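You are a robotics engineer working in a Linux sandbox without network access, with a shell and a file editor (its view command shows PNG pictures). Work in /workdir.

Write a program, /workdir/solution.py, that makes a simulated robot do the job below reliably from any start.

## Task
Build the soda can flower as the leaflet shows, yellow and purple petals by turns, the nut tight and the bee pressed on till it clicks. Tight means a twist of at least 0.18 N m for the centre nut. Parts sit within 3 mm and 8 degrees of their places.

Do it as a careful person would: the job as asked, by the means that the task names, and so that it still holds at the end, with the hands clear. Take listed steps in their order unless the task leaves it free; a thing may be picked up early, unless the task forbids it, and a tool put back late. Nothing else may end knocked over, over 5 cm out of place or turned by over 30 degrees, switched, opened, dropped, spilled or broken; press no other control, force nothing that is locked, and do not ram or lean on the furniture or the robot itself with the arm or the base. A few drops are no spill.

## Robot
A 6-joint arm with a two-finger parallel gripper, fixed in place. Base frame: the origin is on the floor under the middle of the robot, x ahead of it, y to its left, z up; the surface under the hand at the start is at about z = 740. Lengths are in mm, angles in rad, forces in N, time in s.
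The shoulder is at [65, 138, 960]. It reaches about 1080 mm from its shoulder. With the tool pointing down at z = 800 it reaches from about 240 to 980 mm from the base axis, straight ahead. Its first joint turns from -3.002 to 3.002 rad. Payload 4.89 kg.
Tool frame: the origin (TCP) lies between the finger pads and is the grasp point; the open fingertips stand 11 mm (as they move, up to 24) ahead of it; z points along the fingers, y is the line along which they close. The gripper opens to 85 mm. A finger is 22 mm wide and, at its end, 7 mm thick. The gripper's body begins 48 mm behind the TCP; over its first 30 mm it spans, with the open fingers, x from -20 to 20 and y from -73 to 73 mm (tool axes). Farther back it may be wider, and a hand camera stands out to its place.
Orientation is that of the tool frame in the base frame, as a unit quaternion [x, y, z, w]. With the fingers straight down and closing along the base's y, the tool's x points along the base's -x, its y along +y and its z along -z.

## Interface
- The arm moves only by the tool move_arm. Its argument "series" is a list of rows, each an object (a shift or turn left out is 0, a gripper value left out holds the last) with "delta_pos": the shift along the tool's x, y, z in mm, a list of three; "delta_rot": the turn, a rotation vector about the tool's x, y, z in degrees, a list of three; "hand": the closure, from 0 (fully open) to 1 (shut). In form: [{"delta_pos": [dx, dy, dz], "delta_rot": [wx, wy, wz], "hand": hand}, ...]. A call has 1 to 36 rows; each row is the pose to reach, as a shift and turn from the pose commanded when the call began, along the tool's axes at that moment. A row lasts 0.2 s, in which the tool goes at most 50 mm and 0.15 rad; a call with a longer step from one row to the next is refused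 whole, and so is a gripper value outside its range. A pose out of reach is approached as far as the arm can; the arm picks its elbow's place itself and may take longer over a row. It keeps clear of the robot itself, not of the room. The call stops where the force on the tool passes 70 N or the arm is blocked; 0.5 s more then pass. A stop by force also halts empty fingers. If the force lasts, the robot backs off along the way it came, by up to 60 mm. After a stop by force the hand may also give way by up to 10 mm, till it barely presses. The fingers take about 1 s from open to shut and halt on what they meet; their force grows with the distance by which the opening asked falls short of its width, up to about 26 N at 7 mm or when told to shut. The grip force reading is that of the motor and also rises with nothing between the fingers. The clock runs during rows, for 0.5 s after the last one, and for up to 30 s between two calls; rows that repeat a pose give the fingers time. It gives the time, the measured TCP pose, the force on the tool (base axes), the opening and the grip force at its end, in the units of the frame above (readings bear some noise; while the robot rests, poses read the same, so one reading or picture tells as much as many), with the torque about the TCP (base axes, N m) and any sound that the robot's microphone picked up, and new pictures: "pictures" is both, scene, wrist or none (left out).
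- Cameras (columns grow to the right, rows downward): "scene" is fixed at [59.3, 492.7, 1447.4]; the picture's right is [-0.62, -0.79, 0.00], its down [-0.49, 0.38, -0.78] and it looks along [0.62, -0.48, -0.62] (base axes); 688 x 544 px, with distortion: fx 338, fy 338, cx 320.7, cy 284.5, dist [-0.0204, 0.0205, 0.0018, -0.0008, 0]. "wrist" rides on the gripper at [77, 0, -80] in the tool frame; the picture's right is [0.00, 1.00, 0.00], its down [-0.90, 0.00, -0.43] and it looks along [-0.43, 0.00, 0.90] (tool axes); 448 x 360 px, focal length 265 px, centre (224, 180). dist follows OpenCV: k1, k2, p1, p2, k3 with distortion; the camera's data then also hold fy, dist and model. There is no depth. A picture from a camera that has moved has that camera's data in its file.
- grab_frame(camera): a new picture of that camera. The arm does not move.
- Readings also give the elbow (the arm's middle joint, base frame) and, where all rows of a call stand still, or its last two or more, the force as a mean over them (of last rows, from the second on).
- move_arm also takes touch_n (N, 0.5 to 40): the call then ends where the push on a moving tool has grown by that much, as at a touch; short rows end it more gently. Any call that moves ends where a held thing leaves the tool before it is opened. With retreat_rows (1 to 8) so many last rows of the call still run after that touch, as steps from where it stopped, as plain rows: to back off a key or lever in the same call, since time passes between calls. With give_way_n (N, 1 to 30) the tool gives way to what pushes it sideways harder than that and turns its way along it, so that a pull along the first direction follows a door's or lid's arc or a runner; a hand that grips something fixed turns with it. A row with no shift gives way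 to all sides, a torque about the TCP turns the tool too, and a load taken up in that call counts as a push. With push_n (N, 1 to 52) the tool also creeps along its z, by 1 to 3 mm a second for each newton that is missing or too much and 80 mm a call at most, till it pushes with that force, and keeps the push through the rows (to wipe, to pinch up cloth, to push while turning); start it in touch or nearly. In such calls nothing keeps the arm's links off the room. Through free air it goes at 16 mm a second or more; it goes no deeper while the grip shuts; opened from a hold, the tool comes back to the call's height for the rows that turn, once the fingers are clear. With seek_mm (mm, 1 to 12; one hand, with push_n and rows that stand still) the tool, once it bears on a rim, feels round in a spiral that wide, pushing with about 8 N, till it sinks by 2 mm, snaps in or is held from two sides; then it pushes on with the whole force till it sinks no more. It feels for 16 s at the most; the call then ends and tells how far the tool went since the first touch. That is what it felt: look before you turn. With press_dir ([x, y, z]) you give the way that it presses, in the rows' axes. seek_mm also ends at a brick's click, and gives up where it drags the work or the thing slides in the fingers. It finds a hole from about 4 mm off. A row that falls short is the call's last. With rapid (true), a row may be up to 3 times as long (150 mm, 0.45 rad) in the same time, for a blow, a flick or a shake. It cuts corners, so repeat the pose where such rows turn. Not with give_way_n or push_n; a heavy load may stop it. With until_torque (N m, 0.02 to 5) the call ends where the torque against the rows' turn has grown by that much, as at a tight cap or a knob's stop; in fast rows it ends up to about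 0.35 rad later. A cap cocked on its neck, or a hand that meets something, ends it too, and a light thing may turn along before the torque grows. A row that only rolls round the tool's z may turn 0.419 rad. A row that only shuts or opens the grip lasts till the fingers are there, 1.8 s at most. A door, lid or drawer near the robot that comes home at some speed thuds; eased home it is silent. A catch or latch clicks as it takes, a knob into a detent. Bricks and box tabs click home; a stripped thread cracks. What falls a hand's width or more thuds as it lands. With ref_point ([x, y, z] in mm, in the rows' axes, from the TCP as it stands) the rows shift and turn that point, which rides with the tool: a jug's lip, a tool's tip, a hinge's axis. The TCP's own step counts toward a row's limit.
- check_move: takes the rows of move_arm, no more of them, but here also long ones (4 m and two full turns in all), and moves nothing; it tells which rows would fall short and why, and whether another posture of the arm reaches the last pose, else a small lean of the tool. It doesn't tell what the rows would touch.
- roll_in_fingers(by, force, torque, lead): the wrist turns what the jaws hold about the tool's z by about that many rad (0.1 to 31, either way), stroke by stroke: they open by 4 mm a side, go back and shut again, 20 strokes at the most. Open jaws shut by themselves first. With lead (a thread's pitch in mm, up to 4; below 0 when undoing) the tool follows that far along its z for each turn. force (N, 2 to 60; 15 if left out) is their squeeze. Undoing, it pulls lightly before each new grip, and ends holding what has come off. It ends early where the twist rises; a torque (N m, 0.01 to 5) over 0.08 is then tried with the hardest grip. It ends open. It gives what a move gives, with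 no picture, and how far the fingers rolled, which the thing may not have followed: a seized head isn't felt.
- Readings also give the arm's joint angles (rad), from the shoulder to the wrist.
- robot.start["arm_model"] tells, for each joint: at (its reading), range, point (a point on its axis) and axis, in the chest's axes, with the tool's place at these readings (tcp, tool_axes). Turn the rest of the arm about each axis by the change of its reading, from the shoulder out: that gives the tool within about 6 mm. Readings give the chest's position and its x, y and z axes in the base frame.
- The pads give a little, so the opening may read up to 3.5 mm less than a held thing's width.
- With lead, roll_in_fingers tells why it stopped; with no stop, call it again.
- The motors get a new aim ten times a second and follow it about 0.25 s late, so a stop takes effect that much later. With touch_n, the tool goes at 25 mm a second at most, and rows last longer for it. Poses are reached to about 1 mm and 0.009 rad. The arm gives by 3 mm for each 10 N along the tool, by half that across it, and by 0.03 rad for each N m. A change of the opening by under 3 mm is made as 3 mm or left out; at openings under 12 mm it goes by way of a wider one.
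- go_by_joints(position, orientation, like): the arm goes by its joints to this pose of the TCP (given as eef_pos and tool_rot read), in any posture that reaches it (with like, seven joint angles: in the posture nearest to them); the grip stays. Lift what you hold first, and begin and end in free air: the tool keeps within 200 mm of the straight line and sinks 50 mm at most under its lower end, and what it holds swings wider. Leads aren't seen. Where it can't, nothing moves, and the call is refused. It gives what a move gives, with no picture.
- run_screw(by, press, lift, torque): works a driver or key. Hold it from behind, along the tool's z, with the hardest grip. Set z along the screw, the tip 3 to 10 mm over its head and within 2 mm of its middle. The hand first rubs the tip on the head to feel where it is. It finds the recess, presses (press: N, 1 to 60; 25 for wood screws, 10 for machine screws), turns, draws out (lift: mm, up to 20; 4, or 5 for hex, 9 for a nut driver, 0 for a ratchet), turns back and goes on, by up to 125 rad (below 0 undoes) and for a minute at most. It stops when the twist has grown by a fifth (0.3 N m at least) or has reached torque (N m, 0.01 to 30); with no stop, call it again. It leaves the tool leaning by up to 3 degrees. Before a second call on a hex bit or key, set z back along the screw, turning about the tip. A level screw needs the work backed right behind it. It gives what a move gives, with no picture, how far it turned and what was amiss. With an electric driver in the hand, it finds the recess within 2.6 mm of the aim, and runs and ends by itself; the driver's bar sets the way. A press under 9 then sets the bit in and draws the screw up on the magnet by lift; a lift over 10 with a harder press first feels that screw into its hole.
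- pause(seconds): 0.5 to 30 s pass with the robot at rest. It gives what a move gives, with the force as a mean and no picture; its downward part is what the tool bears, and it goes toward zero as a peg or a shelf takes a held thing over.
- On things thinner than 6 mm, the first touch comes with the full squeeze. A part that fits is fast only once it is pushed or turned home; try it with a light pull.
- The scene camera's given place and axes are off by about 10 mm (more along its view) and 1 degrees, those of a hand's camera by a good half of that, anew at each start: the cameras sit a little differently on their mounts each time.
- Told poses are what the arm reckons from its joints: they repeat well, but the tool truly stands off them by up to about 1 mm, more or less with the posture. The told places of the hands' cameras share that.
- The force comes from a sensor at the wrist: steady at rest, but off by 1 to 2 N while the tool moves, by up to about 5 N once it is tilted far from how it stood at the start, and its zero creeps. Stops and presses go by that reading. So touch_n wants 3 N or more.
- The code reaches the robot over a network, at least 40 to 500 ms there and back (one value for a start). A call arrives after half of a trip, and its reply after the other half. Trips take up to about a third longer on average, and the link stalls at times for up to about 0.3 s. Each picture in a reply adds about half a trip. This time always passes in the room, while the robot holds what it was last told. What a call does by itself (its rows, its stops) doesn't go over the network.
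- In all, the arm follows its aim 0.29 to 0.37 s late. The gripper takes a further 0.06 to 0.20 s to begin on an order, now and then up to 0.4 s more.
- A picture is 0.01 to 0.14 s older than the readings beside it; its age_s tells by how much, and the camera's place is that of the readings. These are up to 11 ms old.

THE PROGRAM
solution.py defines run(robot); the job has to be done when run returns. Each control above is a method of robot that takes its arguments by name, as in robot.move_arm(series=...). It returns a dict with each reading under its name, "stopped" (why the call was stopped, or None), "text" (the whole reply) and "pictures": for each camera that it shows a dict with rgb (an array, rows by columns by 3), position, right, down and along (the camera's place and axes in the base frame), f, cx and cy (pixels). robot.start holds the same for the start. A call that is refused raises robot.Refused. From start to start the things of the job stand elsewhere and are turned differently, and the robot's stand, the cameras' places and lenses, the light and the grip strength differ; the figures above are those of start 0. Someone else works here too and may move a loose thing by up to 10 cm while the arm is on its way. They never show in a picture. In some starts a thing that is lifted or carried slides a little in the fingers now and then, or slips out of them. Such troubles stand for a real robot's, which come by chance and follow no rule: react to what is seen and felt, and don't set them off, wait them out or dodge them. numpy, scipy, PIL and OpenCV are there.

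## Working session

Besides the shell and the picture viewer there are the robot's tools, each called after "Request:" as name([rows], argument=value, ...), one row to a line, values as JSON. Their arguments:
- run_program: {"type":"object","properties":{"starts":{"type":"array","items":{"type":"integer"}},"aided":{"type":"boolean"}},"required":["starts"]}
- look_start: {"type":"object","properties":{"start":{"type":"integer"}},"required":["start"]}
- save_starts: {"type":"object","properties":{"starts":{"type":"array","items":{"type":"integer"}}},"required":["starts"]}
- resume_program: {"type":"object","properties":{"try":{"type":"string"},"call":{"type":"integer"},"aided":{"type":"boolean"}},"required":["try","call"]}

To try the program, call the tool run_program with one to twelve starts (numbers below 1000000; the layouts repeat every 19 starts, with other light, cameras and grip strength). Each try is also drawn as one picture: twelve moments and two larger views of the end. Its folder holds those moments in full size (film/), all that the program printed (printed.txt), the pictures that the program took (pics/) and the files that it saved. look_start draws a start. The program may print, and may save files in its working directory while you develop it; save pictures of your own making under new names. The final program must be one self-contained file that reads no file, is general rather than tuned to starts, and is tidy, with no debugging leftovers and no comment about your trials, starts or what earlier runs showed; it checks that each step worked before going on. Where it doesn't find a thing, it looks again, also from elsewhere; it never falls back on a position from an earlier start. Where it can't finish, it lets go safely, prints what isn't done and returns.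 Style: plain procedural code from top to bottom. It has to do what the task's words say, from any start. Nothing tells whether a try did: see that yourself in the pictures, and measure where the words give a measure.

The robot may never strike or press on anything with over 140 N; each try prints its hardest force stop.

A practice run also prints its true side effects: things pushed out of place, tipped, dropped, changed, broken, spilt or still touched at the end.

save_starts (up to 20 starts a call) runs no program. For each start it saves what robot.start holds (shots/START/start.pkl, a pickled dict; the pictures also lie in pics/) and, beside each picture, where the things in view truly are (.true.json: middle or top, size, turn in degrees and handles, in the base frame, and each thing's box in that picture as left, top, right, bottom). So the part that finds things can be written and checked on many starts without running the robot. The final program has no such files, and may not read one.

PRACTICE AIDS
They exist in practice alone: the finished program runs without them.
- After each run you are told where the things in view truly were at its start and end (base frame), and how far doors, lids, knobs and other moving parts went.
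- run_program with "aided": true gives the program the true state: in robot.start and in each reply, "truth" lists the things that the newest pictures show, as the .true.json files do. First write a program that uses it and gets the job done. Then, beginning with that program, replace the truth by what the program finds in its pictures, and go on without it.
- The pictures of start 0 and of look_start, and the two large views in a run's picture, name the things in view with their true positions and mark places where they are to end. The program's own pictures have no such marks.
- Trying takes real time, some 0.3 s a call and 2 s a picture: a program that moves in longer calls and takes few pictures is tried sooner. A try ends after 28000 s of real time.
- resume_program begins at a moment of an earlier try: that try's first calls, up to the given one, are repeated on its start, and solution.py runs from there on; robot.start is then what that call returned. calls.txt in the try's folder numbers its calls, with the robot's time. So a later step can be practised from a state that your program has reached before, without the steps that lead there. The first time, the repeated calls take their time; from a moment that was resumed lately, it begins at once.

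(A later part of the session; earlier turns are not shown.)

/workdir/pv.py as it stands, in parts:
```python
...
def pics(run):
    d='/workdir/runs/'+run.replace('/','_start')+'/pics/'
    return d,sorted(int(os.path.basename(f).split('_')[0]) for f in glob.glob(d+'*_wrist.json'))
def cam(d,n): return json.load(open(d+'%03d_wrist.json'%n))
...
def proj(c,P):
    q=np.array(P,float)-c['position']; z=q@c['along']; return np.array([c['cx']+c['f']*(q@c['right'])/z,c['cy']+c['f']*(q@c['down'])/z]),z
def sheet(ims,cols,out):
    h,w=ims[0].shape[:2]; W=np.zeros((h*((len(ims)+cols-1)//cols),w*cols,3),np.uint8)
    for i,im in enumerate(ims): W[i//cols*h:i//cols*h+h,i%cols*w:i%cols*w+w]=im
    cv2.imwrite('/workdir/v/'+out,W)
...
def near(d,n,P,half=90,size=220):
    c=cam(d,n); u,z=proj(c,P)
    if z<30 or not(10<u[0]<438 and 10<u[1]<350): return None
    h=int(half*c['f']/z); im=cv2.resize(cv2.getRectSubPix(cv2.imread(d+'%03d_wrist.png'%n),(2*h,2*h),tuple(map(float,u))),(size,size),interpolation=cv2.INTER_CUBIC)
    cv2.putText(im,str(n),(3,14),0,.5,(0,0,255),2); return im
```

```bash
cd /workdir; cat src/50_survey.py; sed -n 1,130p src/40_parts.py
```

```text
# ---------------------------------------------------------------- finding the parts

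CELL = 6.0
GRID = np.stack(np.meshgrid(np.arange(180, 1230, CELL), np.arange(-860, 600, CELL), [TABLE_Z], indexing="ij"), -1)[:, :, 0]
NEEDED = {"stand": 1, "hub": 1, "spacer": 3, "leaves": 2, "calyx": 1, "dome": 1, "nut": 1, "bee": 1, "yellow": 5, "purple": 5}
PETALS = ("yellow", "purple")
TUMBLED = {"petal on its side": PETALS, "petal on edge": PETALS, "overturned petal": PETALS,
           **{kind + " on its side": (kind,) for kind in ("spacer", "nut", "bee")},
           **{"overturned " + kind: (kind,) for kind in ("leaves", "dome", "nut", "bee")}}


def cell_of(point):
    index = np.round((np.asarray(point)[:2] - GRID[0, 0, :2]) / CELL).astype(int)
    return tuple(np.clip(index, 0, np.array(GRID.shape[:2]) - 1))


def morph(mask, operation, radius):
    return cv2.morphologyEx(mask.astype(np.uint8), operation, disc(round(radius / CELL))) > 0


def map_table(views):
    """Maps where the table is, where it is bare, and where wood, paper or something big stands on it."""
    labels = np.array([labels_at(view, GRID) for view in views])
    seen = np.maximum((labels != HIDDEN).sum(0), 1)
    bare = morph(among(labels, "table").sum(0) > 0.2 * seen, cv2.MORPH_OPEN, 6)
    _, patches, stats, _ = cv2.connectedComponentsWithStats(bare.astype(np.uint8))
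    bare = patches == 1 + stats[1:, cv2.CC_STAT_AREA].argmax()
    corners = cv2.boxPoints(cv2.minAreaRect(cv2.findNonZero(bare.astype(np.uint8))))
    top = cv2.fillConvexPoly(np.zeros(bare.shape, np.uint8), np.round(corners).astype(np.int32), 1) > 0
    covered = top & ~morph(bare, cv2.MORPH_OPEN, 12)
    big = morph(morph(covered, cv2.MORPH_OPEN, 80), cv2.MORPH_DILATE, 36) & covered
    wood = sum(among(labels_at(view, GRID + 19 * UP), "wood") for view in views) > 0.55 * seen
    state.table = SimpleNamespace(top=top, bare=bare, big=big, wood=wood, white=among(labels, "white grey").sum(0) > 0.5 * seen)


def views_of(point, views, count):
    """The nearest views that show the point and what is round it."""
    showing = [view for view in views if np.mean(labels_at(view, point + ring(25, 0, 6)) != HIDDEN) > 0.8]
    return sorted(showing, key=lambda view: np.linalg.norm(view.eye - point))[:count]


def seeds_for(kind, views):
    """Places on the table where patches of the part's colours lie."""
    near_table = morph(state.table.bare, cv2.MORPH_DILATE, 72) & ~state.table.big & (state.table.top | (kind not in TUMBLED))
    seeds = []
    for names, height, least, most in SHAPES[kind].seeds:
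        points = np.array([point for view in views for point in blobs(view, names, TABLE_Z + height, least, most)
                           if near_table[cell_of(point)] and angle_between(view.eye - point, UP) < 58])
        while len(points):
            near = np.linalg.norm(points[:, None] - points, axis=2) < 8 + np.sqrt(least) / 6
            group = near[near.sum(1).argmax()]
            seeds.append(points[group].mean(0))
            points = points[~group]
    return seeds


def middle_of(kind, pose):
    return pose[0] + pose[1] @ SHAPES[kind].middle


def spread_of(kind, shift, twist):
    """How far a loose part may be off a guess: three shifts and three turns."""
    shape = SHAPES[kind]
    return [shift, shift, 0.2 + 0.7 * shift * shape.play, twist * shape.play, twist * shape.play, twist if shape.period else 0]


def search_part(kind, seed, views):
    """The best match for a part near the seed, from the colours alone."""
    shape = SHAPES[kind]
    turns = [(attitude(yaw, pitch, roll), z) for pitch, roll, z in shape.rests
             for yaw in np.arange(0, shape.period or 1, 3 if kind == "hub" else 12)]
    guesses = [(level(seed, TABLE_Z + z) + shift - R @ shape.middle, R)
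               for R, z in turns for shift in [0 * UP, *ring(4.5, 0, 6), *ring(9, 0, 10)]]
    return search_pose(shape.marks, guesses, views, spread_of(kind, 2.8, 5))


def mirrored(pose):
    """The mirror image of a part that lies on its side."""
    across = unit(np.cross(UP, pose[1][:, 2]))
    return pose[0], (np.eye(3) - 2 * np.outer(across, across)) @ pose[1] * [1, -1, 1]


def measure_part(kind, pose, views):
    """Fits a loose part to the views; gives how sure the fit is, and the pose. A blade on edge shows by its edges alone."""
    shape, on_edge, fits = SHAPES[kind], kind == "petal on its side", []
    for p, R in [pose, mirrored(pose)] if on_edge or kind == "bee on its side" else [pose]:
        for yaw in range(-24, 25, 8) if kind in TUMBLED else (0,):
            guess = p + (R - attitude(yaw) @ R) @ shape.middle, attitude(yaw) @ R
            share, fitted = fit_pose(shape.outline, guess, views, spread_of(kind, 4, 5.5), reaches=(3, 2, 1.5))
            edges = share * edge_share(blade_outline, fitted, views) ** 0.5 if on_edge else 0.5 + 0.5 * share
            fits.append((pose_match(shape.marks, fitted, views) ** 2 * edges, fitted))
    return max(fits, key=lambda fit: fit[0])


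def find_parts(kind, views, least, count=4):
    """All parts of a kind that the views show, the surest first; each is fitted to so many views."""
    found = []
    for seed in seeds_for(kind, views):
        near = views_of(seed, views, count)
        score, pose = search_part(kind, seed, near) if near else (0, None)
        if score ** 2 > least:
            score, pose = measure_part(kind, pose, near)
            found.append(SimpleNamespace(kind=kind, score=score, pose=pose, stray=False))
    parts = []
    for part in sorted(found, key=lambda part: -part.score):
        if part.score > least and all(apart(middle_of(kind, part.pose), middle_of(kind, other.pose)) > 18 for other in parts):
            parts.append(part)
    return parts


def knobs_among(spots, views, size):
    """The middles of the brown lumps of about this size among the points, the clearest first."""
    browns = colour_match([(size * np.vstack([np.eye(3), -np.eye(3)]), "brown black")], spots, np.eye(3)[None], views)
    spots, browns, knobs = spots[browns > 0.4], browns[browns > 0.4], []
    browns = browns * colour_match([(ring(16, 0, 8), ANY_BUT["brown"].replace("black", ""))], spots, np.eye(3)[None], views)
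    while len(knobs) < 30 and browns.any():
        distances = np.linalg.norm(spots - spots[browns.argmax()], axis=1)
        knobs.append(spots[(distances < 8) & (browns > 0.9 * browns.max())].mean(0))
        browns = browns * (distances > 10)
    return knobs


def petal_among(spots, views, known):
    """A petal that lies anyhow with its knob among the points, if the views show one; known are the feet of the other petals."""
    turns = np.array([attitude(yaw, pitch, roll)
                      for yaw in range(0, 360, 6) for pitch in range(-62, 50, 8) for roll in range(-170, 180, 20)])
    fits = []
    for knob in knobs_among(spots, views, 4.5)[:4]:
        feet = knob - KNOB_HEIGHT / 2 * turns[:, :, 2]
        sunken = feet[:, 2] + (turns[:, 2] @ PETAL["hull"].T).min(1) < TABLE_Z - 5
        likely = np.argsort(sunken - edge_match(blade_edges(np.arange(16, 66, 5.0)), feet, turns, views))[:33]
        fits += [fit_pose(whole_petal_outline, (feet[index], turns[index]), views, [2, 2, 2, 5, 5, 5]) for index in likely]
    fits = [(share, pose) for share, pose in fits if share > 0.6 and all(np.linalg.norm(pose[0] - foot) > 8 for foot in known)]
    if not fits:
        return None
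    share, pose = max(fits, key=lambda fit: fit[0])
    kind = PETALS[0] if pose[1][2, 2] > 0.55 else "petal on edge" if pose[1][2, 2] > -0.7 else "overturned petal"
    return SimpleNamespace(kind=kind, score=share, pose=pose, stray=True)


# ---------------------------------------------------------------- calibration

def calibrate(views, hub):
    """Finds how the camera really sits on the hand from the hub's slots; gives the views that showed them, and the misfit."""
    def hub_pose(x):
        return hub.pose[0] + [x[6], x[7], 0.0], turn([0, 0, x[8]]) @ hub.pose[1]

    points, tangents = hub_outline(UP)
    sightings = []
    for view in views:
        place_camera(view, state.mount)
        seeds = [hub.pose[0]] + [seed for seed in blobs(view, "wood white", TABLE_Z + 12, 6500, 15000) if apart(seed, hub.pose[0]) < 40]
        score, pose = max((search_part("hub", seed, [view]) for seed in seeds), key=lambda fit: fit[0])
        share, (p, R) = fit_pose(hub_outline, pose, [view], [5, 5, 15, 1, 1, 3], reaches=(4, 2.5, 2, 1.5))
        if score > 0.5 and share > 0.6:
            R = R @ turn([0, 0, -36 * round(heading(hub.pose[1].T @ R[:, 0]) / 36)])
            pixels, normals, weight = edges_near(view, points @ R.T + p, tangents @ R.T, 1.5)
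            sightings.append((view, pixels, normals, weight * (labels_at(view, points @ R.T + p) != HIDDEN)))

    def misfit(x):
        p, R = hub_pose(x)
        errors = [x[:6] / [8, 8, 12, 0.7, 0.7, 0.7]]
        for view, pixels, normals, weight in sightings:
            place_camera(view, x[:6])
            errors.append(((project(view, points @ R.T + p) - pixels) * normals).sum(1) * weight)
        return np.concatenate(errors)

    result = least_squares(misfit, np.r_[state.mount, 0, 0, 0], loss="soft_l1", f_scale=0.5)
    state.mount, hub.pose = result.x[:6], hub_pose(result.x)
    return [sighting[0] for sighting in sightings], np.median(abs(result.fun))


# ---------------------------------------------------------------- shapes of the parts
# A ring part's origin is the middle of its underside. A petal's origin is the foot of its
# knob, with z up the knob and x towards the blade.

TABLE_Z, STEM_TOP, HUB_THICK, SLOT_RADIUS, DOME_HOLE = 740.0, 934.0, 14.0, 44.0, 13.0
KNOB_RADIUS, KNOB_HEIGHT = 6.27, 16.45
TAB = np.array([4.77, 2.4, -11.7])
TAB_END = TAB * UP
SLOT = np.array([5.3, 2.75])
STEM_OVER_HUB = 40.8
TAB_AIM = np.array([0.31, 0.02, 1.3])

# Blades as stations along x, with the half width and the height of the edge there.
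PETAL_BLADE = ([7, 14, 22, 30, 38, 46, 54, 60, 65, 68], [5.1, 7.7, 11.6, 14.5, 16.05, 15.7, 13.2, 9.5, 5.3, 2.2],
               [3.1, 5.85, 8.45, 11.05, 13.2, 14.9, 15.85, 16.3, 16.5, 16.5])
LEAF_BLADE = ([14, 22, 30, 38, 46, 54, 60, 65], [6.5, 9.9, 12.6, 14.0, 13.6, 10.7, 7.4, 3.3],
              [4.4, 6.7, 8.8, 10.8, 12.8, 13.3, 13.6, 13.4])
SEPAL_BLADE = [13, 18, 23, 28, 33], [5.3, 6.6, 7.2, 6.9, 5.1], [3.8, 4.7, 5.7, 6.5, 6.8]


def ring(radius, z, count=12, first=0.0):
    return radius * spoke(first + np.arange(count) * 360 / count) + z * UP


def arms(radii, z, count):
    return np.vstack([ring(radius, z, count) for radius in radii])


def arc(radius, z, angles):
    return radius * spoke(angles) + z * UP, spoke(angles + 90)


def circle(radius, z, count=28):
    return arc(radius, z, np.arange(count) * 360 / count)


def flanks(radius, heights, eye):
    """The two sides of an upright cylinder as the eye sees them."""
    aside = np.degrees(np.arccos(min(1.0, radius / np.hypot(eye[0], eye[1]))))
    points = np.array([radius * spoke(heading(eye) + s * aside) + z * UP for s in (-1, 1) for z in heights])
    return points, np.tile(UP, (len(points), 1))


def joined(*curves):
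    return np.vstack([c[0] for c in curves]), np.vstack([c[1] for c in curves])


def blade(xs, across, margin=0.0, form=PETAL_BLADE):
    """Points on a blade; across runs from -1 to 1."""
    stations, halves, heights = form
    return np.array([[x, a * (np.interp(x, stations, halves) + margin), np.interp(x, stations, heights)]
                     for x in xs for a in across])


def knob_outline(eye):
    far_top = arc(KNOB_RADIUS, KNOB_HEIGHT, heading(-eye) + np.linspace(-70, 70, 11))
    near_foot = arc(KNOB_RADIUS, 0.0, heading(eye) + np.linspace(-60, 60, 7))
    return joined(far_top, near_foot, flanks(KNOB_RADIUS, np.linspace(3, 15, 7), eye))


def tab_outline(eye):
    """The edges that bound the tab as the eye sees it, as far as the knob leaves them in sight."""
    points, tangents = [], []
    for axis, along in enumerate(np.eye(3)[[1, 0]]):
        for side in (-1, 1):
            face, facing = side * TAB * np.eye(3)[axis], side * eye[axis] > TAB[axis]
            if facing != (eye[2] < TAB[2]):
                points += [face + TAB_END + s * along * TAB for s in np.linspace(-0.55, 0.55, 7)]
                tangents += [along] * 7
            for end in (-1, 1):
                if facing and end * eye @ along < TAB @ along:
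                    points += [face + end * along * TAB + z * UP for z in np.linspace(-10.5, -5, 6)]
                    tangents += [UP] * 6
    points, tangents = np.reshape(points, (-1, 3)), np.reshape(tangents, (-1, 3))
    passing = points - (eye - points) * points[:, 2:] / np.maximum(eye[2] - points[:, 2:], 1e-6)
    seen = np.hypot(passing[:, 0], passing[:, 1]) > KNOB_RADIUS + 0.8
    return points[seen], tangents[seen]


def blade_edges(xs, form=PETAL_BLADE):
    behind, points, ahead = (blade(xs + step, (-1, 1), 0.0, form) for step in (-2, 0, 2))
    return points, unit(ahead - behind)


def collar_outline(form, count, height):
    """The top of a collar and the edges of the blades round it."""
    points, tangents = blade_edges(np.arange(form[0][0], form[0][-1], 4.0), form)
    blades = [(points @ attitude(yaw).T, tangents @ attitude(yaw).T) for yaw in np.arange(count) * 360 / count]
    return joined(*blades, circle(9, height), circle(4.4, height - 1, 16))


def blade_outline(eye):
    return blade_edges(np.linspace(14, 64, 18))


def petal_outline(eye):
    return joined(blade_edges(np.linspace(10, 64, 19)), knob_outline(eye))


def whole_petal_outline(eye):
    return joined(petal_outline(eye), tab_outline(eye))


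def petal_top_outline(eye):
    """What shows of a petal's knob and blade between the fingers."""
    far_top = arc(KNOB_RADIUS, KNOB_HEIGHT, heading(-eye) + np.linspace(-60, 60, 9))
    near_foot = arc(KNOB_RADIUS, 0.0, heading(eye) + np.linspace(-50, 50, 7))
    return joined(far_top, near_foot, blade_edges(np.linspace(28, 66, 11)))


def held_petal_outline(eye):
    return joined(tab_outline(eye), petal_top_outline(eye))


def slot_outline(index):
    out, along = spoke(36 * index), spoke(36 * index + 90)
    points = [(SLOT_RADIUS + r) * out + s * SLOT[1] * along for r in (-3, -1, 1, 3) for s in (-1, 1)]
    points += [(SLOT_RADIUS + r * SLOT[0]) * out + s * along for r in (-1, 1) for s in (-0.8, 0.8)]
    return np.array(points) + (HUB_THICK - 0.9) * UP, np.array([out] * 8 + [along] * 4)


def hub_outline(eye, free=range(10)):
    points, tangents = circle(54.65, HUB_THICK, 20)
    return joined((points - 4 * tangents, tangents), (points + 4 * tangents, tangents), *map(slot_outline, free))


def slot_window(index, eye):
    """The edges of the patch in which the eye sees through a slot."""
    middle, axes = SLOT_RADIUS * spoke(36 * index), attitude(36 * index)
    eye = (eye - middle) @ axes
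```

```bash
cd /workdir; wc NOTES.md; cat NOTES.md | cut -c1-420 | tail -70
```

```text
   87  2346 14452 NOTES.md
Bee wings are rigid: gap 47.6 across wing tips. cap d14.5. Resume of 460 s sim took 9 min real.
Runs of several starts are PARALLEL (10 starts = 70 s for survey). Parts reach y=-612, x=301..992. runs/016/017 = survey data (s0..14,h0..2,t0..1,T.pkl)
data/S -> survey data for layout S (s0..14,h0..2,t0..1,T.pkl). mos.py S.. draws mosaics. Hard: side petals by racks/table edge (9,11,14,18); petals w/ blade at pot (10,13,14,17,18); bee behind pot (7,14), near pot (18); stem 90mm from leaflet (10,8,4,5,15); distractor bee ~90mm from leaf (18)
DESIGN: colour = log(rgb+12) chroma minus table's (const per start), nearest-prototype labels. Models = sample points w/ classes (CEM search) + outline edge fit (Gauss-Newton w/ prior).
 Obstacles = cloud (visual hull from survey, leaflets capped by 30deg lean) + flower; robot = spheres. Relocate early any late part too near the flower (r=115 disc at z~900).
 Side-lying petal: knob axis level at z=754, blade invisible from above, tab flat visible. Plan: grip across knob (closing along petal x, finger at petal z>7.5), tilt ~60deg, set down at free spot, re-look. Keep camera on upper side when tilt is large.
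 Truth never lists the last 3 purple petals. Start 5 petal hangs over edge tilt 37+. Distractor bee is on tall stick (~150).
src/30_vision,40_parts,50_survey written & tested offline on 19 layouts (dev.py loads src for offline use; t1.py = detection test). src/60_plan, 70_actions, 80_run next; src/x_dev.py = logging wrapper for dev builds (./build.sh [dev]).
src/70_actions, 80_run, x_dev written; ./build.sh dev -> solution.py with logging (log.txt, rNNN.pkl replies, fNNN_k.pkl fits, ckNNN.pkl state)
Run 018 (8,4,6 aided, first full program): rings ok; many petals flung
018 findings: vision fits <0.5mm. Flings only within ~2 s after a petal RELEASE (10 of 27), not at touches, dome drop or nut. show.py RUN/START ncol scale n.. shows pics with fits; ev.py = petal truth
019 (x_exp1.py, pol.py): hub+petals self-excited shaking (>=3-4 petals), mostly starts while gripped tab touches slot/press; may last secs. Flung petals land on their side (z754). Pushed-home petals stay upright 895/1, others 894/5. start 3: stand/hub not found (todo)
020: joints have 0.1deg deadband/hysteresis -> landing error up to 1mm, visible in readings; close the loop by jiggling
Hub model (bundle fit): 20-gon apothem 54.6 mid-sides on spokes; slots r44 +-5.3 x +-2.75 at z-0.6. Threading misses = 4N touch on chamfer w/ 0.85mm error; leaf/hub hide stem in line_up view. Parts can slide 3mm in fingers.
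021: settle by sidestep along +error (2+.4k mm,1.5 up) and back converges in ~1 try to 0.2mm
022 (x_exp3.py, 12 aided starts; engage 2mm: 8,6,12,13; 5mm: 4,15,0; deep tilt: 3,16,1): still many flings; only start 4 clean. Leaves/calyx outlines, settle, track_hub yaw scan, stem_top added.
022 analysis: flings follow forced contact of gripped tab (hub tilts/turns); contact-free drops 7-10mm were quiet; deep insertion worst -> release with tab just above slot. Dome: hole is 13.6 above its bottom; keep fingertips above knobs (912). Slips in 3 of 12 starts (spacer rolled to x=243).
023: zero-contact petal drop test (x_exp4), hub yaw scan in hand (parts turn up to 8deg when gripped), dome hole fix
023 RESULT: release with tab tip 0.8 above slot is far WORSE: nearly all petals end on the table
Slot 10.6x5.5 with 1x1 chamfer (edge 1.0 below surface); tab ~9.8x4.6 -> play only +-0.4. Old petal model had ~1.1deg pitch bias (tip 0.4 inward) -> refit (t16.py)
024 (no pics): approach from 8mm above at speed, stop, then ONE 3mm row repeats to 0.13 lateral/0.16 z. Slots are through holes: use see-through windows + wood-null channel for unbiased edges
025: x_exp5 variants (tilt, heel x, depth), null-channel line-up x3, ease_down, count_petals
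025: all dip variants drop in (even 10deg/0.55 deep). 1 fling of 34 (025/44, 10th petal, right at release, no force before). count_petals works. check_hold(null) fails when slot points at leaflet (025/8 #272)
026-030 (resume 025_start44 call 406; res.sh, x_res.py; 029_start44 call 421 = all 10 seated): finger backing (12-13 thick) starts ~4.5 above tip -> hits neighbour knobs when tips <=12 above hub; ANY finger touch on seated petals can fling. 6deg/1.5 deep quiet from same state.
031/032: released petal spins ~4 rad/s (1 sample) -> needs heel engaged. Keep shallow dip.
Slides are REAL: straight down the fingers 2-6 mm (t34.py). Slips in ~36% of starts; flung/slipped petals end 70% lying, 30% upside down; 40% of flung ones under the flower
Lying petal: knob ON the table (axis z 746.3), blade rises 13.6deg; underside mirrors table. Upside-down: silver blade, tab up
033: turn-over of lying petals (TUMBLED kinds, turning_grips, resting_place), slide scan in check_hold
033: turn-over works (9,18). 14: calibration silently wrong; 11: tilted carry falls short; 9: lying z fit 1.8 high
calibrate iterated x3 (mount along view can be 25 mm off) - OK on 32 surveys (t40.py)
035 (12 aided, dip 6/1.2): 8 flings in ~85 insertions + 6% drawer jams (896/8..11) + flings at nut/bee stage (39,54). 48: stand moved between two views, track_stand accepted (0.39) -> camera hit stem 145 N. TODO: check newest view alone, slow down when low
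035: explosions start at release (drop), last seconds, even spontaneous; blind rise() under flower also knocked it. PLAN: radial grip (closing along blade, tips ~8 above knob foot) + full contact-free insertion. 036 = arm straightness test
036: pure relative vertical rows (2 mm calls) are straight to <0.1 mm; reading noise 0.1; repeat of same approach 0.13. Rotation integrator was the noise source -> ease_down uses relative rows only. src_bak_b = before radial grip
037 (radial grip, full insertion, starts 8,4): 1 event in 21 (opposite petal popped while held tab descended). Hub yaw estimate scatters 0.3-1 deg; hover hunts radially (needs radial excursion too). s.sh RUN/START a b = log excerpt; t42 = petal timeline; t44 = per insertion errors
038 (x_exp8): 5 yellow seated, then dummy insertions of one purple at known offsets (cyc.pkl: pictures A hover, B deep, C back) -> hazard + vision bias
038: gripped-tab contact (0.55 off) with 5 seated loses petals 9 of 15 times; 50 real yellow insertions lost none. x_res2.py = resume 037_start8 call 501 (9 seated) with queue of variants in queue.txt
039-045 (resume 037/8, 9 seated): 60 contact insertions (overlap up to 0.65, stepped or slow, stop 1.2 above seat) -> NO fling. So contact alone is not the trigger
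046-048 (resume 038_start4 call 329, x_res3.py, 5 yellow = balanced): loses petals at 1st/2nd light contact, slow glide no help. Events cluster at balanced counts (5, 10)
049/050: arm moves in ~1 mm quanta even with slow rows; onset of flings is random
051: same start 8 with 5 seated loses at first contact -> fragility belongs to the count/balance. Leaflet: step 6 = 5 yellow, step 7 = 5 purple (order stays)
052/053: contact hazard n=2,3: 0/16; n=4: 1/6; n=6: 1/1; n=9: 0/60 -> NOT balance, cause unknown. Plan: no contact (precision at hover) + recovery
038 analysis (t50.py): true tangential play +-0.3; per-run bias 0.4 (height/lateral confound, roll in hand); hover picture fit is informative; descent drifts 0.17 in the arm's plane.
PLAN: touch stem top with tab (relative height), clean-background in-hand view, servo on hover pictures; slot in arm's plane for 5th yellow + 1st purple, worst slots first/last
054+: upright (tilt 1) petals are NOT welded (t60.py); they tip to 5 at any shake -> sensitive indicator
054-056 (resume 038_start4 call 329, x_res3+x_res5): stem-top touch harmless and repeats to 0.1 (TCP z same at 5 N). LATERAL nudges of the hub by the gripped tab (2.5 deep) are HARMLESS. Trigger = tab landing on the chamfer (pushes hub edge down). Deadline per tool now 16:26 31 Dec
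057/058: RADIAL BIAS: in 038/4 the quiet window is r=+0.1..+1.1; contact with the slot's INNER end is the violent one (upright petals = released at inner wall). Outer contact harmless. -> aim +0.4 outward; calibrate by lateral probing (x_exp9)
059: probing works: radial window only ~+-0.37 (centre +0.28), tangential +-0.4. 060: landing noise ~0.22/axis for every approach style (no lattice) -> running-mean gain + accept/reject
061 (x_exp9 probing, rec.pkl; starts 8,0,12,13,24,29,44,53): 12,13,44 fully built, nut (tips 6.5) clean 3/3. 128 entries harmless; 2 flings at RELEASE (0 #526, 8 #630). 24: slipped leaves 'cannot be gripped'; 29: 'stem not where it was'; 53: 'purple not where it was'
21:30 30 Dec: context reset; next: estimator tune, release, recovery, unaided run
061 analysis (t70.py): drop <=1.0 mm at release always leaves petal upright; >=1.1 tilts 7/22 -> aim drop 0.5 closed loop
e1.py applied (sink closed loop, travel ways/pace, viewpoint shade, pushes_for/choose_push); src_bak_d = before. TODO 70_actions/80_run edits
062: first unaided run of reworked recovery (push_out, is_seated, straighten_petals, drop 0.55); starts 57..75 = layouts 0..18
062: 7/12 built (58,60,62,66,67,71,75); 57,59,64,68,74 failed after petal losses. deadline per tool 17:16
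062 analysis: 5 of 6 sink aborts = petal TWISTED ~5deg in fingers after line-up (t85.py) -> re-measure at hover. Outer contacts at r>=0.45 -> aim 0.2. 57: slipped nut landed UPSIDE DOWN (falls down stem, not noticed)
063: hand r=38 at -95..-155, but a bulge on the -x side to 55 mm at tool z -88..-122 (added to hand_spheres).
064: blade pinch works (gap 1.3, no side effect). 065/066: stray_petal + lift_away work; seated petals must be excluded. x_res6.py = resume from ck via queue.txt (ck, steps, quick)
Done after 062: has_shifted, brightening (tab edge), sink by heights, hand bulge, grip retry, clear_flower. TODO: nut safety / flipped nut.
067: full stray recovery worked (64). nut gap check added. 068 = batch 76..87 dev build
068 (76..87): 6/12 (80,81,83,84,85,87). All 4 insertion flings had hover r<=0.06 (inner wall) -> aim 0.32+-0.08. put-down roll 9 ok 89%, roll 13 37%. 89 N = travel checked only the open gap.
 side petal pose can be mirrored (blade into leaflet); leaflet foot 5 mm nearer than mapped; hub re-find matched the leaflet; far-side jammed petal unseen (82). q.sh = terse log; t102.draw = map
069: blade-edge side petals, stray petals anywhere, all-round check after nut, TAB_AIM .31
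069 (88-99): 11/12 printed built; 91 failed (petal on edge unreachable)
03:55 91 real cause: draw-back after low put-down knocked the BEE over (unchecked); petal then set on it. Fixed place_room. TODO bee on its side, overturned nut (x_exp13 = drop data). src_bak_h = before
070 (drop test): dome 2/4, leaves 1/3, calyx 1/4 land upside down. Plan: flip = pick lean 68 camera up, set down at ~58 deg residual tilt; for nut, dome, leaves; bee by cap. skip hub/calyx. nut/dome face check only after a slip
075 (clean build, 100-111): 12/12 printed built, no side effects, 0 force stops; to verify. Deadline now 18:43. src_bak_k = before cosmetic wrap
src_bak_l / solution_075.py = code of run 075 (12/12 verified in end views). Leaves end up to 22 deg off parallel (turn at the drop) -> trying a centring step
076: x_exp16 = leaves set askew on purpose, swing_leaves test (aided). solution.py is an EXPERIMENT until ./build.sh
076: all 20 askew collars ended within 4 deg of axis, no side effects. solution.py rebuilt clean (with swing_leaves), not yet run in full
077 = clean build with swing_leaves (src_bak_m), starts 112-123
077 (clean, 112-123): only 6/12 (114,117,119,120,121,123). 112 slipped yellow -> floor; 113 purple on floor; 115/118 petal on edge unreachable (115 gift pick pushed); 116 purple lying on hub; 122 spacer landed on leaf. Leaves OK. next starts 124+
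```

```bash
cd /workdir; sed -n 130,339p src/40_parts.py | grep -n "" | sed -n 60,210p | cut -d: -f2-; cat dev.py pv.py
```

```text
KNOB_MARKS = np.vstack([ring(3.5, z, 4) for z in (4, 9, 14)])
ANY_BUT = {name: " ".join(other for other in PALETTE if other != name) for name in PALETTE}

HUB_FROM_AFAR = [(np.vstack([ring(33, 14), ring(50, 14, 10, 18)]), "wood"), (ring(62, 14, 20), ANY_BUT["wood"])]


def slot_match(hub, views):
    """How well the views show a slot's mouth or a knob at each of the hub's ten places."""
    mouth = np.array([(x, y, -0.5) for x in (-3, 0, 3) for y in (-1.5, 1.5)])
    seats = SLOT_RADIUS * spoke(36 * np.arange(10)) + HUB_THICK * UP
    poses = hub[0] + seats @ hub[1].T, np.array([hub[1] @ attitude(36 * index) for index in range(10)])
    return np.maximum(colour_match([(mouth, ANY_BUT["wood"] + " dark")], *poses, views),
                      colour_match([(KNOB_MARKS, "brown black")], *poses, views)).mean()


def petal_marks(colour):
    return [(KNOB_MARKS, "brown black"),
            (blade((14, 20, 27, 34, 41, 48, 54), (-0.7, -0.25, 0.25, 0.7)), colour + " white"),
            (blade((16, 24, 32, 40, 48, 56, 63), (-1, 1), 3.5), ANY_BUT[colour].replace("white", ""))]


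def shape(**facts):
    """What is known of a kind of part.

    marks: groups of points with the colours that they show. outline: its edges, for an eye.
    sure: the least score that counts as a match.
    seeds: colours, height and area of the patch that gives it away; middle: that patch's middle.
    rests: pitch, roll and height of the middle as it may lie; play: how far it may be off that.
    period: the turn after which it looks the same. bulk: spheres (x, y, z, radius) that cover it.
    width, opening, tips: how it is gripped. downs: penalty, pitch and roll for setting it down.
    """
    usual = dict(sure=0.55, middle=0 * UP, rests=[(0, 0, 0)], play=0.0, downs=[(0, 0, 0)], hull=np.zeros((1, 3)))
    return SimpleNamespace(**{**usual, **facts})


SHAPES = {
    "spacer": shape(
        marks=[(ring(7, 16), "wood yellow"), (ring(1.2, 15, 4), "dark"), (ring(19, 8), "table")],
        outline=lambda eye: joined(circle(8.5, 16), circle(4.4, 15, 16)), seeds=[("wood yellow", 9, 120, 700)],
        period=0, width=16.5, opening=34, tips=5, bulk=[(0, 0, 8, 11)]),
    "leaves": shape(
        marks=[(np.array([(s * x, y, 7) for s in (-1, 1) for x in (30, 40, 50) for y in (-6, 0, 6)]), "green white"),
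               (ring(1.2, 11, 4), "dark"),
               (np.array([(x, s * y, 7) for s in (-1, 1) for x, y in ((-45, 21), (-18, 16), (0, 19), (18, 16), (45, 21))]), "table")],
        outline=lambda eye: collar_outline(LEAF_BLADE, 2, 12), seeds=[("green white", 8, 1500, 4200)],
        period=180, width=17.9, opening=34, tips=4, bulk=[(x, 0, 6, 14) for x in range(-56, 57, 16)]),
    "calyx": shape(
        marks=[(arms((17, 23, 29), 9, 5), "green white"), (ring(1.2, 15, 4), "dark"),
               (np.vstack([ring(30, 9, 5, 36), ring(48, 9, 10)]), "table")],
        outline=lambda eye: collar_outline(SEPAL_BLADE, 5, 16), seeds=[("green white", 9, 1500, 4800)],
        period=72, width=17.7, opening=30, tips=9, bulk=[(*point, 13) for point in arms((10, 28), 6, 5)]),
    "hub": shape(
        marks=[(np.vstack([ring(28, 14), ring(46, 14, 10, 18)]), "wood yellow white"),
               (arms((42, 44, 46), 13.5, 10), "dark"), (ring(66, 7, 16), ANY_BUT["wood"])],
        outline=hub_outline, seeds=[("wood white", 12, 7500, 13000)],
        period=36, width=26, opening=42, tips=16, bulk=[(*point, 7) for point in arms((24, 37, 48), 7, 20)] + [(0, 0, 13, 14)]),
    "dome": shape(
        marks=[(arms((9, 17), 14, 8), "white grey"), (ring(1.2, 13.6, 4), "dark"), (ring(35, 8, 16), "table")],
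        outline=lambda eye: joined(circle(4.4, 13.6), circle(21.5, 16)), seeds=[("white grey", 12, 1100, 3200)],
        period=0, width=52, opening=68, tips=3, bulk=[(*point, 13) for point in ring(15, 8, 6)]),
    "nut": shape(
        marks=[(ring(10, 14), "brown"), (ring(1.2, 13.5, 4), "dark"), (ring(23, 8, 16), "table")],
        outline=lambda eye: joined(circle(13.7, 14, 36), circle(4.2, 14, 16)), seeds=[("brown black", 9, 450, 1300)],
        period=0, width=27.5, opening=44, tips=6.5, bulk=[(0, 0, 7, 15)]),
    "bee": shape(
        marks=[(wing_points(0.55, 8), "white grey"), (ring(1.8, 21, 5) + [11.6, 0, 0], "dark"),
               (ring(1.8, 21, 5) + [-9.5, 0, 0], "yellow wood"), (ring(34, 20, 16), "table")],
        outline=bee_outline, seeds=[("white yellow", 26, 120, 1300)],
        period=360, width=47.6, opening=66, tips=12, bulk=[(0, y, 22, 12) for y in (-13, 0, 13)] + [(0, 0, 8, 10)]),
    "stand": shape(
        marks=[(ring(62, 54, 24), "clay brown"), (arms((25, 45), 52, 8), "grey")],
        outline=stand_outline, seeds=[("clay", 50, 11000, 20000)], period=0,
        bulk=[(*point, 14) for z, rim in ((14, 44), (40, 52)) for point in arms((25, rim), z, 20)]
        + [(0, 0, z, 5) for z in range(60, 191, 10)]),
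}
PETAL = dict(period=360, width=12.7,
             bulk=[(0, 0, 9, 8), (0, 0, -6, 6)] + [(*point, 6) for point in blade(range(16, 68, 10), (-0.6, 0.6))],
             hull=np.vstack([blade(PETAL_BLADE[0], (-1, 1)), ring(KNOB_RADIUS, 0), ring(KNOB_RADIUS, KNOB_HEIGHT),
                             [TAB * (x, y, 1) for x in (-1, 1) for y in (-1, 1)]]))
for colour in ("yellow", "purple"):
    SHAPES[colour] = shape(
        **PETAL, marks=petal_marks(colour), outline=petal_outline, seeds=[(colour, 22, 250, 2200)], middle=np.array([38, 0, 12]),
        rests=[(3, 0, 31), (4, 0, 22), (22, 0, 10), (42, 0, -2)], play=1.0, opening=18.5, tips=8.5, downs=[(0, 22, 0)])

# Tumbled parts are gripped from a side that is to come up. turns: that side, and how far along it
# the fingers begin. leans: how the tool may lean to it. tips: height of the fingers' lowest corner.
SHAPES["petal on its side"] = shape(
    **PETAL, outline=whole_petal_outline,
    marks=[(KNOB_MARKS, "brown black"), (np.array([(x, 0, z) for x in (-2.5, 2.5) for z in (-9, -6, -3)]), "wood"),
           (np.array([(-13, 0, -10), (-13, 0, -4), (-13, 0, 13), (-13, 0, 19), (13, 0, 19), (0, 0, 26)]), "table"),
           (np.array([(x, 0, z) for x in (-9, 9) for z in (-10, -6)] + [(0, 0, -17)]), ANY_BUT["wood"])],
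    seeds=[("wood", 8, 40, 330), ("brown", 8, 80, 400)], middle=2 * UP, rests=[(-13.6, roll, 6.3) for roll in (-90, 90)], play=0.3,
    sure=0.35, opening=19, turns=[(UP, 9.5)], leans=(8, 5, 2), tips=-5.2,
    downs=[(abs(roll / 3) ** 3, 20 - abs(roll) / 2, roll) for roll in (-13, -9, -5, 5, 9, 13)]
    + [(200, -13.6, roll) for roll in (-90, 90)])
SHAPES["petal on edge"] = shape(
    **{**PETAL, "width": 2.0}, outline=whole_petal_outline, seeds=[], opening=15, downs=[(0, -13.6, roll) for roll in (-90, 90)])
SHAPES["overturned petal"] = shape(
    **{**PETAL, "width": 9.6}, outline=lambda eye: joined(blade_outline(eye), tab_outline(eye)),
    marks=[(blade((16, 24, 32, 40, 48, 56), (-0.6, 0, 0.6)), "white grey wood"), (ring(1.5, -9, 4), "wood white"),
           (ring(5.5, 9, 8), "brown black wood"), (blade((20, 30, 40, 50, 60, 72), (-1, 1), 4.5), "table")],
    seeds=[("white grey", 5, 700, 2200)], middle=np.array([38, 0, 12]), rests=[(0, 180, 4.5)], play=0.3,
    opening=17, turns=[(spoke(90), -5), (spoke(-90), -5)], leans=(20, 12, 28), tips=-2,
    downs=[(abs(roll) - 90, -13.6, roll) for roll in (-115, -105, -95, 95, 105, 115)])
SHAPES["spacer on its side"] = shape(
    marks=[(np.vstack([ring(5, z, 4, 45) for z in (2.5, 13.5)]), "wood yellow"), (ring(0.8, 0, 3), "dark wood"),
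           (np.array([(x, 0, z) for x in (-15, 15) for z in (-5, 8, 21)] + [(0, 0, -9), (0, 0, 25)]), "table")],
    outline=tube_outline, seeds=[("wood yellow", 9, 120, 700)], middle=8 * UP, rests=[(0, 90, 8.5)], period=180,
    sure=0.62, width=16.5, opening=30, turns=[(UP, 0.5), (-UP, -15.5)], leans=(30, 22, 38), tips=-6.7, bulk=[(0, 0, 8, 11)],
    downs=[(0, 0, 0), (0, 0, 180), (200, 0, 90)], hull=np.vstack([ring(8.5, 0), ring(8.5, 16)]))
SHAPES["nut on its side"] = shape(
    marks=[(np.vstack([ring(11, z, 8) for z in (5, 12)]), "brown black"), (ring(4.5, 0.5, 6), "brown black"),
           (np.array([(x, 0, z) for x in (-21, 21) for z in (0, 8, 17)] + [(0, 0, -14), (0, 0, 29)]), "table")],
    outline=lambda eye: joined(tube_outline(eye, 13.6, 3, 14), flanks(7, (0.5, 2), eye)), seeds=[("brown black", 13, 250, 1100)],
    middle=8 * UP, rests=[(0, 90, 13.4)], period=360, width=27.2, opening=44, turns=[(UP, 0.5)], leans=(30, 22, 38), tips=-10.5,
    bulk=[(0, 0, 8, 15)], downs=[(0, 0, 0), (200, 0, 90)], hull=np.vstack([ring(7, 0), ring(13.7, 3), ring(13.7, 14)]))

BEE = dict(outline=whole_bee_outline, middle=13 * UP, period=360, width=15.5, opening=56, bulk=SHAPES["bee"].bulk, sure=0.42,
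           hull=np.vstack([ring(7.1, 0), wing_points(1.0, 12), [(14, 0, 22), (-14, 0, 21)]]))
BEE_CAP = np.vstack([ring(6, z, 8) for z in (1, 9)])
BEE_BODY = np.vstack([ring(5, 0, 6) @ attitude(0, 90) + [x, 0, 20.3] for x in (-9, -3)])
BEE_SIDES = [(pitch, side * roll, 10.5) for pitch, roll in ((48.6, 66.6), (-58, 55.7)) for side in (-1, 1)]
SHAPES["bee on its side"] = shape(
    **BEE, marks=[(BEE_CAP, "green"), (BEE_CAP, "green white grey"), (BEE_BODY, "yellow wood"), (BEE_BODY, "yellow wood white grey"),
                  (ring(2.5, 20.5, 6) + [10.6, 0, 0], "dark yellow wood white grey")],
    seeds=[("green", 9, 90, 450), ("yellow", 13, 40, 260)], rests=BEE_SIDES, play=0.3, turns=[(UP, -5)], leans=(21,), tips=-4.5,
    downs=[(0, 0, 0)] + [(200, pitch, roll) for pitch, roll, _ in BEE_SIDES])
SHAPES["overturned bee"] = shape(
    **BEE, marks=[(BEE_CAP, "green"), (wing_points(0.6, 8), "white grey green"), (BEE_BODY[:6], "yellow wood green")],
    seeds=[("green", 22, 90, 450)], rests=[(0, 180, 14.4)], turns=[(spoke(side), -11) for side in (-140, 140)], leans=(45, 55), tips=-11,
    downs=[(0, pitch, roll) for pitch, roll, _ in BEE_SIDES[:2]] + [(200, 0, 180)])


def overturned(kind, height, radius, edge, leans, **looks):
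    """A flat part that lies upside down is gripped with the hand laid low, swung over and let fall from its edge."""
    facts = dict(rests=[(0, 180, height)], hull=ring(radius, 0), leans=leans, tips=2.5 - height,
                 turns=[(spoke(side), edge) for side in range(0, 360, SHAPES[kind].period or 20)],
                 downs=[(5 * size, pitch, 0) for size in range(47, 75, 3) for pitch in (-size, size)])
    return shape(**{**vars(SHAPES[kind]), **facts, **looks})


SHAPES["overturned nut"] = overturned(
    "nut", 14, 36, -13, [68], marks=[(ring(10, 3), "brown"), (ring(1.2, 0.5, 4), "dark"), (ring(23, 6, 16), "table")],
    outline=lambda eye: joined(circle(13.7, 3, 36), circle(4.2, 0, 16)))
SHAPES["overturned dome"] = overturned(
    "dome", 16, 38, -15, [68], marks=[(arms((9, 17), 10, 8), "white grey"), (ring(35, 4, 16), "table")],
    outline=lambda eye: joined(circle(26.2, 0), circle(4.4, 13)))
SHAPES["overturned leaves"] = overturned(
    "leaves", 13.5, 68, -13, [64, 55, 46], outline=lambda eye: collar_outline(LEAF_BLADE, 2, 0), seeds=[("green", 11, 120, 600)],
    marks=[(SHAPES["leaves"].marks[0][0], "white grey"), (ring(6.5, 0), "green dark"), SHAPES["leaves"].marks[2]])
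import glob,sys,time,pickle
for f in sorted(glob.glob('/workdir/src/[0-9]*.py')): exec(compile(open(f).read(),f,'exec'))
from tl import ld,sheet
PAL=np.uint8([(120,150,120),(255,255,255),(160,160,170),(230,180,120),(255,240,0),(0,200,0),(170,0,220),(110,50,20),(255,90,40),(0,0,0),(0,0,120)])
def pal(v):
    l=v.labels; im=PAL[np.log2(np.maximum(l&1023,1)).astype(int)].copy(); im[l&1024>0]//=2; im[l==HIDDEN]=(0,0,120); return im
def load(s,names=None):
    R=[ld(f'/workdir/data/{s}/s{k}.pkl') for k in range(15)]
    state.tint=table_tint([r['pictures']['wrist']['rgb'] for r in R[:10]]); state.mount=np.zeros(6)
    state.shoulder=np.array([60,0,960.])
    return [take_view(r) for r in R]
def rgb(v): return v.smooth.clip(0,255).astype(np.uint8)
def crop(v,p,outl=(),half=60,s=3,img=None):
    c=project(v,np.array(p,float)); im=cv2.getRectSubPix(rgb(v) if img is None else img,(2*half,2*half),tuple(map(float,c)))
    im=cv2.resize(im,None,fx=s,fy=s,interpolation=cv2.INTER_CUBIC)
    for o,pose in outl:
        for u,w in (project(v,visible_outline(o,pose,v)[0])-c+half)*s-.5: cv2.circle(im,(int(round(u)),int(round(w))),1,(255,0,0),-1)
    return im
def rv(d,n):
    r=ld(f'/workdir/runs/{d.replace("/","_start")}/r{n:03d}.pkl'); r['pictures']['wrist']['rgb']=cv2.imdecode(r['pictures']['wrist']['rgb'],1)
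    state.tint,state.mount=(r['tint'] if r['tint'] is not None else rv(d,20 if n<20 else n+3) and state.tint),r['mount']; v=take_view(r); v.n=n; v.truth=r.get('truth',[]); v.rgb=r['pictures']['wrist']['rgb']; return v
import re
def nums(s): return [np.array(list(map(float,g.split()))) for g in re.findall(r'\(([-\d. ]+)\)',s)]
def pose_of(p,e): return p,Rotation.from_euler('ZYX',e,degrees=True).as_matrix()
def holds(d):
    """(n, held before, hub fit) for first in-hand petal views of a run"""
    L=open(f'/workdir/runs/{d.replace("/","_start")}/log.txt').read().split('\n'); out=[]; kind=None; n=0; first=False
    for i,l in enumerate(L):
        if l.startswith(' pick'): kind=l.split()[1]; first=True
        if l.startswith('    #'): n=int(l.split()[0][1:])
        if l.startswith('  held before') and first:
            first=False; p,e=nums(l); p,R=pose_of(p,e); out.append((kind,n,(p,TOOL_DOWN@R),pose_of(*nums(L[i+3])[:2])))
    return out
def resid(v,points,tangents,reach=3):
    pix,nrm,w=edges_near(v,points,tangents,reach); e=((pix-project(v,points))*nrm).sum(1)
    return np.where((w>0.3)&(labels_at(v,points)!=HIDDEN),e,np.nan),nrm
def surveys(d):
    """for each complete look round of a run: (picture numbers up to its last stock line, that line)"""
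    out=[]; pics=None
    for l in open(f'/workdir/runs/{d.replace("/","_start")}/log.txt'):
        if l.startswith(' look_afresh'): pics=[]; out.append([pics,''])
        elif l.startswith(('STEP','SHIFT')): pics=None
        elif pics is not None and l.startswith('    #') and 'PIC' in l: pics.append(int(l.split()[0][1:]))
        elif pics is not None and l.startswith('  closer'): out[-1][1]=l
    return out
def load_ck(p):
    for k,v in pickle.load(open('/workdir/runs/'+p,'rb')).items(): setattr(state,k,v)
import json,glob,os,re,sys,numpy as np,cv2
def pics(run):
    d='/workdir/runs/'+run.replace('/','_start')+'/pics/'
    return d,sorted(int(os.path.basename(f).split('_')[0]) for f in glob.glob(d+'*_wrist.json'))
def cam(d,n): return json.load(open(d+'%03d_wrist.json'%n))
def aim(c,z=740):
    p,a=np.array(c['position']),np.array(c['along']); return p+a*(z-p[2])/a[2]
def proj(c,P):
    q=np.array(P,float)-c['position']; z=q@c['along']; return np.array([c['cx']+c['f']*(q@c['right'])/z,c['cy']+c['f']*(q@c['down'])/z]),z
def sheet(ims,cols,out):
    h,w=ims[0].shape[:2]; W=np.zeros((h*((len(ims)+cols-1)//cols),w*cols,3),np.uint8)
    for i,im in enumerate(ims): W[i//cols*h:i//cols*h+h,i%cols*w:i%cols*w+w]=im
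    cv2.imwrite('/workdir/v/'+out,W)
def tile(d,n,s=0.6):
    im=cv2.resize(cv2.imread(d+'%03d_wrist.png'%n),None,fx=s,fy=s,interpolation=cv2.INTER_AREA); cv2.putText(im,str(n),(3,14),0,.5,(0,0,255),2); return im
def near(d,n,P,half=90,size=220):
    c=cam(d,n); u,z=proj(c,P)
    if z<30 or not(10<u[0]<438 and 10<u[1]<350): return None
    h=int(half*c['f']/z); im=cv2.resize(cv2.getRectSubPix(cv2.imread(d+'%03d_wrist.png'%n),(2*h,2*h),tuple(map(float,u))),(size,size),interpolation=cv2.INTER_CUBIC)
    cv2.putText(im,str(n),(3,14),0,.5,(0,0,255),2); return im
```

```bash
cd /workdir; for s in 112 113 115 116 118 122; do echo == $s; cat runs/077_start$s/printed.txt | cut -c1-150 | head -30; done; ls runs/077_start115 | head; ls runs/069_start91/ck* runs/069_start96/ck* runs/069_start99/ck* | tr '\n' ' '; nproc
```

```text
== 112
Setback: the yellow slipped out of the fingers
Setback: the overturned petal cannot be reached where it lies
Setback: the petal on edge cannot be reached where it lies
Setback: the petal on edge cannot be reached where it lies
Setback: the overturned petal cannot be reached where it lies
Setback: the petal on edge cannot be reached where it lies
Setback: no yellow is in sight
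Setback: no yellow is in sight
Setback: no yellow is in sight
Setback: no yellow is in sight
Setback: the petal on edge cannot be reached where it lies
Setback: the overturned petal cannot be reached where it lies
Setback: the petal on edge cannot be reached where it lies
Setback: the overturned petal cannot be reached where it lies
Setback: the overturned petal cannot be reached where it lies
Setback: the overturned petal cannot be reached where it lies
Setback: the overturned petal cannot be reached where it lies
Setback: the petal on edge cannot be reached where it lies
Setback: the petal on edge cannot be reached where it lies
Setback: the petal on edge cannot be reached where it lies
Setback: the petal on edge cannot be reached where it lies
Setback: the petal on edge cannot be reached where it lies
Stopped because the petal on edge cannot be reached where it lies
Not done: yellow, purple, purple, purple, purple, purple, dome, nut, bee
== 113
Setback: the purple is not where it was
Setback: no purple is in sight
Setback: no purple is in sight
Setback: no purple is in sight
Setback: no purple is in sight
Setback: no purple is in sight
Setback: no purple is in sight
Setback: no purple is in sight
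Stopped because no purple is in sight
Not done: purple, dome, nut, bee
== 115
Setback: the calyx is not where it was
Setback: no yellow is in sight
Setback: the petal on edge cannot be reached where it lies
Setback: the petal on edge cannot be reached where it lies
Setback: the petal on edge cannot be reached where it lies
Setback: the petal on edge cannot be reached where it lies
Setback: the petal on edge cannot be reached where it lies
Setback: the petal on edge cannot be reached where it lies
Setback: the petal on edge cannot be reached where it lies
Stopped because the petal on edge cannot be reached where it lies
Not done: yellow, yellow, yellow, yellow, purple, bee
== 116
Setback: no yellow is in sight
Setback: the yellow cannot be gripped where it lies
Setback: the yellow cannot be gripped where it lies
Setback: the yellow cannot be gripped where it lies
Setback: the yellow cannot be gripped where it lies
Setback: the yellow cannot be gripped where it lies
Setback: the yellow cannot be gripped where it lies
Setback: the yellow cannot be gripped where it lies
Setback: the yellow cannot be gripped where it lies
Setback: the yellow cannot be gripped where it lies
Setback: the yellow cannot be gripped where it lies
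Setback: the yellow cannot be gripped where it lies
Setback: the yellow cannot be gripped where it lies
Stopped because the yellow cannot be gripped where it lies
Not done: yellow, purple, bee
== 118
Setback: the yellow petal did not go into its slot
Setback: no yellow is in sight
Setback: a part is not where it was left
Setback: a part is not where it was left
Setback: the petal on edge cannot be reached where it lies
Setback: the petal on edge cannot be reached where it lies
Setback: the petal on edge cannot be reached where it lies
Setback: the petal on edge cannot be reached where it lies
Setback: the petal on edge cannot be reached where it lies
Setback: the petal on edge cannot be reached where it lies
Setback: the petal on edge cannot be reached where it lies
Stopped because the petal on edge cannot be reached where it lies
Not done: yellow, yellow, purple, purple, purple, dome, nut, bee
== 122
Setback: the spacer is not at its place on the stem
Setback: no spacer is in sight
Setback: no spacer is in sight
Setback: no spacer is in sight
Setback: no spacer is in sight
Setback: no spacer is in sight
Setback: no spacer is in sight
Setback: no spacer is in sight
Stopped because no spacer is in sight
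Not done: spacer, calyx, hub, yellow, yellow, yellow, yellow, yellow, purple, purple, purple, purple, purple, dome, nut, bee
calls.txt
film
film.png
pics
printed.txt
solution.py
runs/069_start91/ck022.pkl runs/069_start91/ck036.pkl runs/069_start91/ck052.pkl runs/069_start91/ck069.pkl runs/069_start91/ck085.pkl runs/069_start91/ck1004.pkl runs/069_start91/ck1019.pkl runs/069_start91/ck102.pkl runs/069_start91/ck1034.pkl runs/069_start91/ck1049.pkl runs/069_start91/ck1064.pkl runs/069_start91/ck1079.pkl runs/069_start91/ck1094.pkl runs/069_start91/ck1109.pkl runs/069_start91/ck1124.pkl runs/069_start91/ck1139.pkl runs/069_start91/ck1154.pkl runs/069_start91/ck1169.pkl runs/069_start91/ck1184.pkl runs/069_start91/ck119.pkl runs/069_start91/ck1199.pkl runs/069_start91/ck1214.pkl runs/069_start91/ck1229.pkl runs/069_start91/ck1244.pkl runs/069_start91/ck1259.pkl runs/069_start91/ck1274.pkl runs/069_start91/ck1289.pkl runs/069_start91/ck1304.pkl runs/069_start91/ck1319.pkl runs/069_start91/ck1334.pkl runs/069_start91/ck1349.pkl runs/069_start91/ck136.pkl runs/069_start91/ck1364.pkl runs/069_start91/ck1379.pkl runs/069_start91/ck1395.pkl runs/069_start91/ck1456.pkl runs/069_start91/ck1507.pkl runs/069_start91/ck157.pkl runs/069_start91/ck1578.pkl runs/069_start91/ck1634.pkl runs/069_start91/ck1691.pkl runs/069_start91/ck1756.pkl runs/069_start91/ck1813.pkl runs/069_start91/ck198.pkl runs/069_start91/ck237.pkl runs/069_start91/ck284.pkl runs/069_start91/ck328.pkl runs/069_start91/ck365.pkl runs/069_start91/ck410.pkl runs/069_start91/ck451.pkl runs/069_start91/ck498.pkl runs/069_start91/ck533.pkl runs/069_start91/ck548.pkl runs/069_start91/ck563.pkl runs/069_start91/ck578.pkl runs/069_start91/ck594.pkl runs/069_start91/ck609.pkl runs/069_start91/ck679.pkl runs/069_start91/ck725.pkl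 runs/069_start91/ck763.pkl runs/069_start91/ck834.pkl runs/069_start91/ck871.pkl runs/069_start91/ck944.pkl runs/069_start91/ck959.pkl runs/069_start91/ck974.pkl runs/069_start91/ck989.pkl runs/069_start96/ck022.pkl runs/069_start96/ck042.pkl runs/069_start96/ck058.pkl runs/069_start96/ck076.pkl runs/069_start96/ck097.pkl runs/069_start96/ck115.pkl runs/069_start96/ck131.pkl runs/069_start96/ck149.pkl runs/069_start96/ck184.pkl runs/069_start96/ck230.pkl runs/069_start96/ck268.pkl runs/069_start96/ck309.pkl runs/069_start96/ck351.pkl runs/069_start96/ck393.pkl runs/069_start96/ck429.pkl runs/069_start96/ck464.pkl runs/069_start96/ck522.pkl runs/069_start96/ck585.pkl runs/069_start96/ck605.pkl runs/069_start96/ck640.pkl runs/069_start96/ck689.pkl runs/069_start96/ck704.pkl runs/069_start96/ck750.pkl runs/069_start96/ck794.pkl runs/069_start99/ck022.pkl runs/069_start99/ck037.pkl runs/069_start99/ck057.pkl runs/069_start99/ck073.pkl runs/069_start99/ck091.pkl runs/069_start99/ck107.pkl runs/069_start99/ck123.pkl runs/069_start99/ck143.pkl runs/069_start99/ck164.pkl runs/069_start99/ck201.pkl runs/069_start99/ck238.pkl runs/069_start99/ck273.pkl runs/069_start99/ck311.pkl runs/069_start99/ck350.pkl runs/069_start99/ck392.pkl runs/069_start99/ck432.pkl runs/069_start99/ck473.pkl runs/069_start99/ck510.pkl runs/069_start99/ck549.pkl runs/069_start99/ck569.pkl runs/069_start99/ck596.pkl 2
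```

```bash
cd /workdir; cat > t200.py <<'E'
from pv import *
ims=[]
for run,P in (('077/115',(845,37,748)),('077/118',(745,-73,748))):
    d,N=pics(run); got=[]
    for n in N[::-1]:
        c=cam(d,n); u,z=proj(c,P)
        if 100<z<260:
            im=near(d,n,P,half=85,size=300)
            if im is not None and all(np.linalg.norm(np.array(c['position'])-g)>40 for g in got): got.append(np.array(c['position'])); ims.append(im)
        if len(got)==4: break
    while len(ims)%4: ims.append(np.zeros((300,300,3),np.uint8))
sheet(ims,4,'a.png')
E
python3 t200.py
```

```text
(no output)
```

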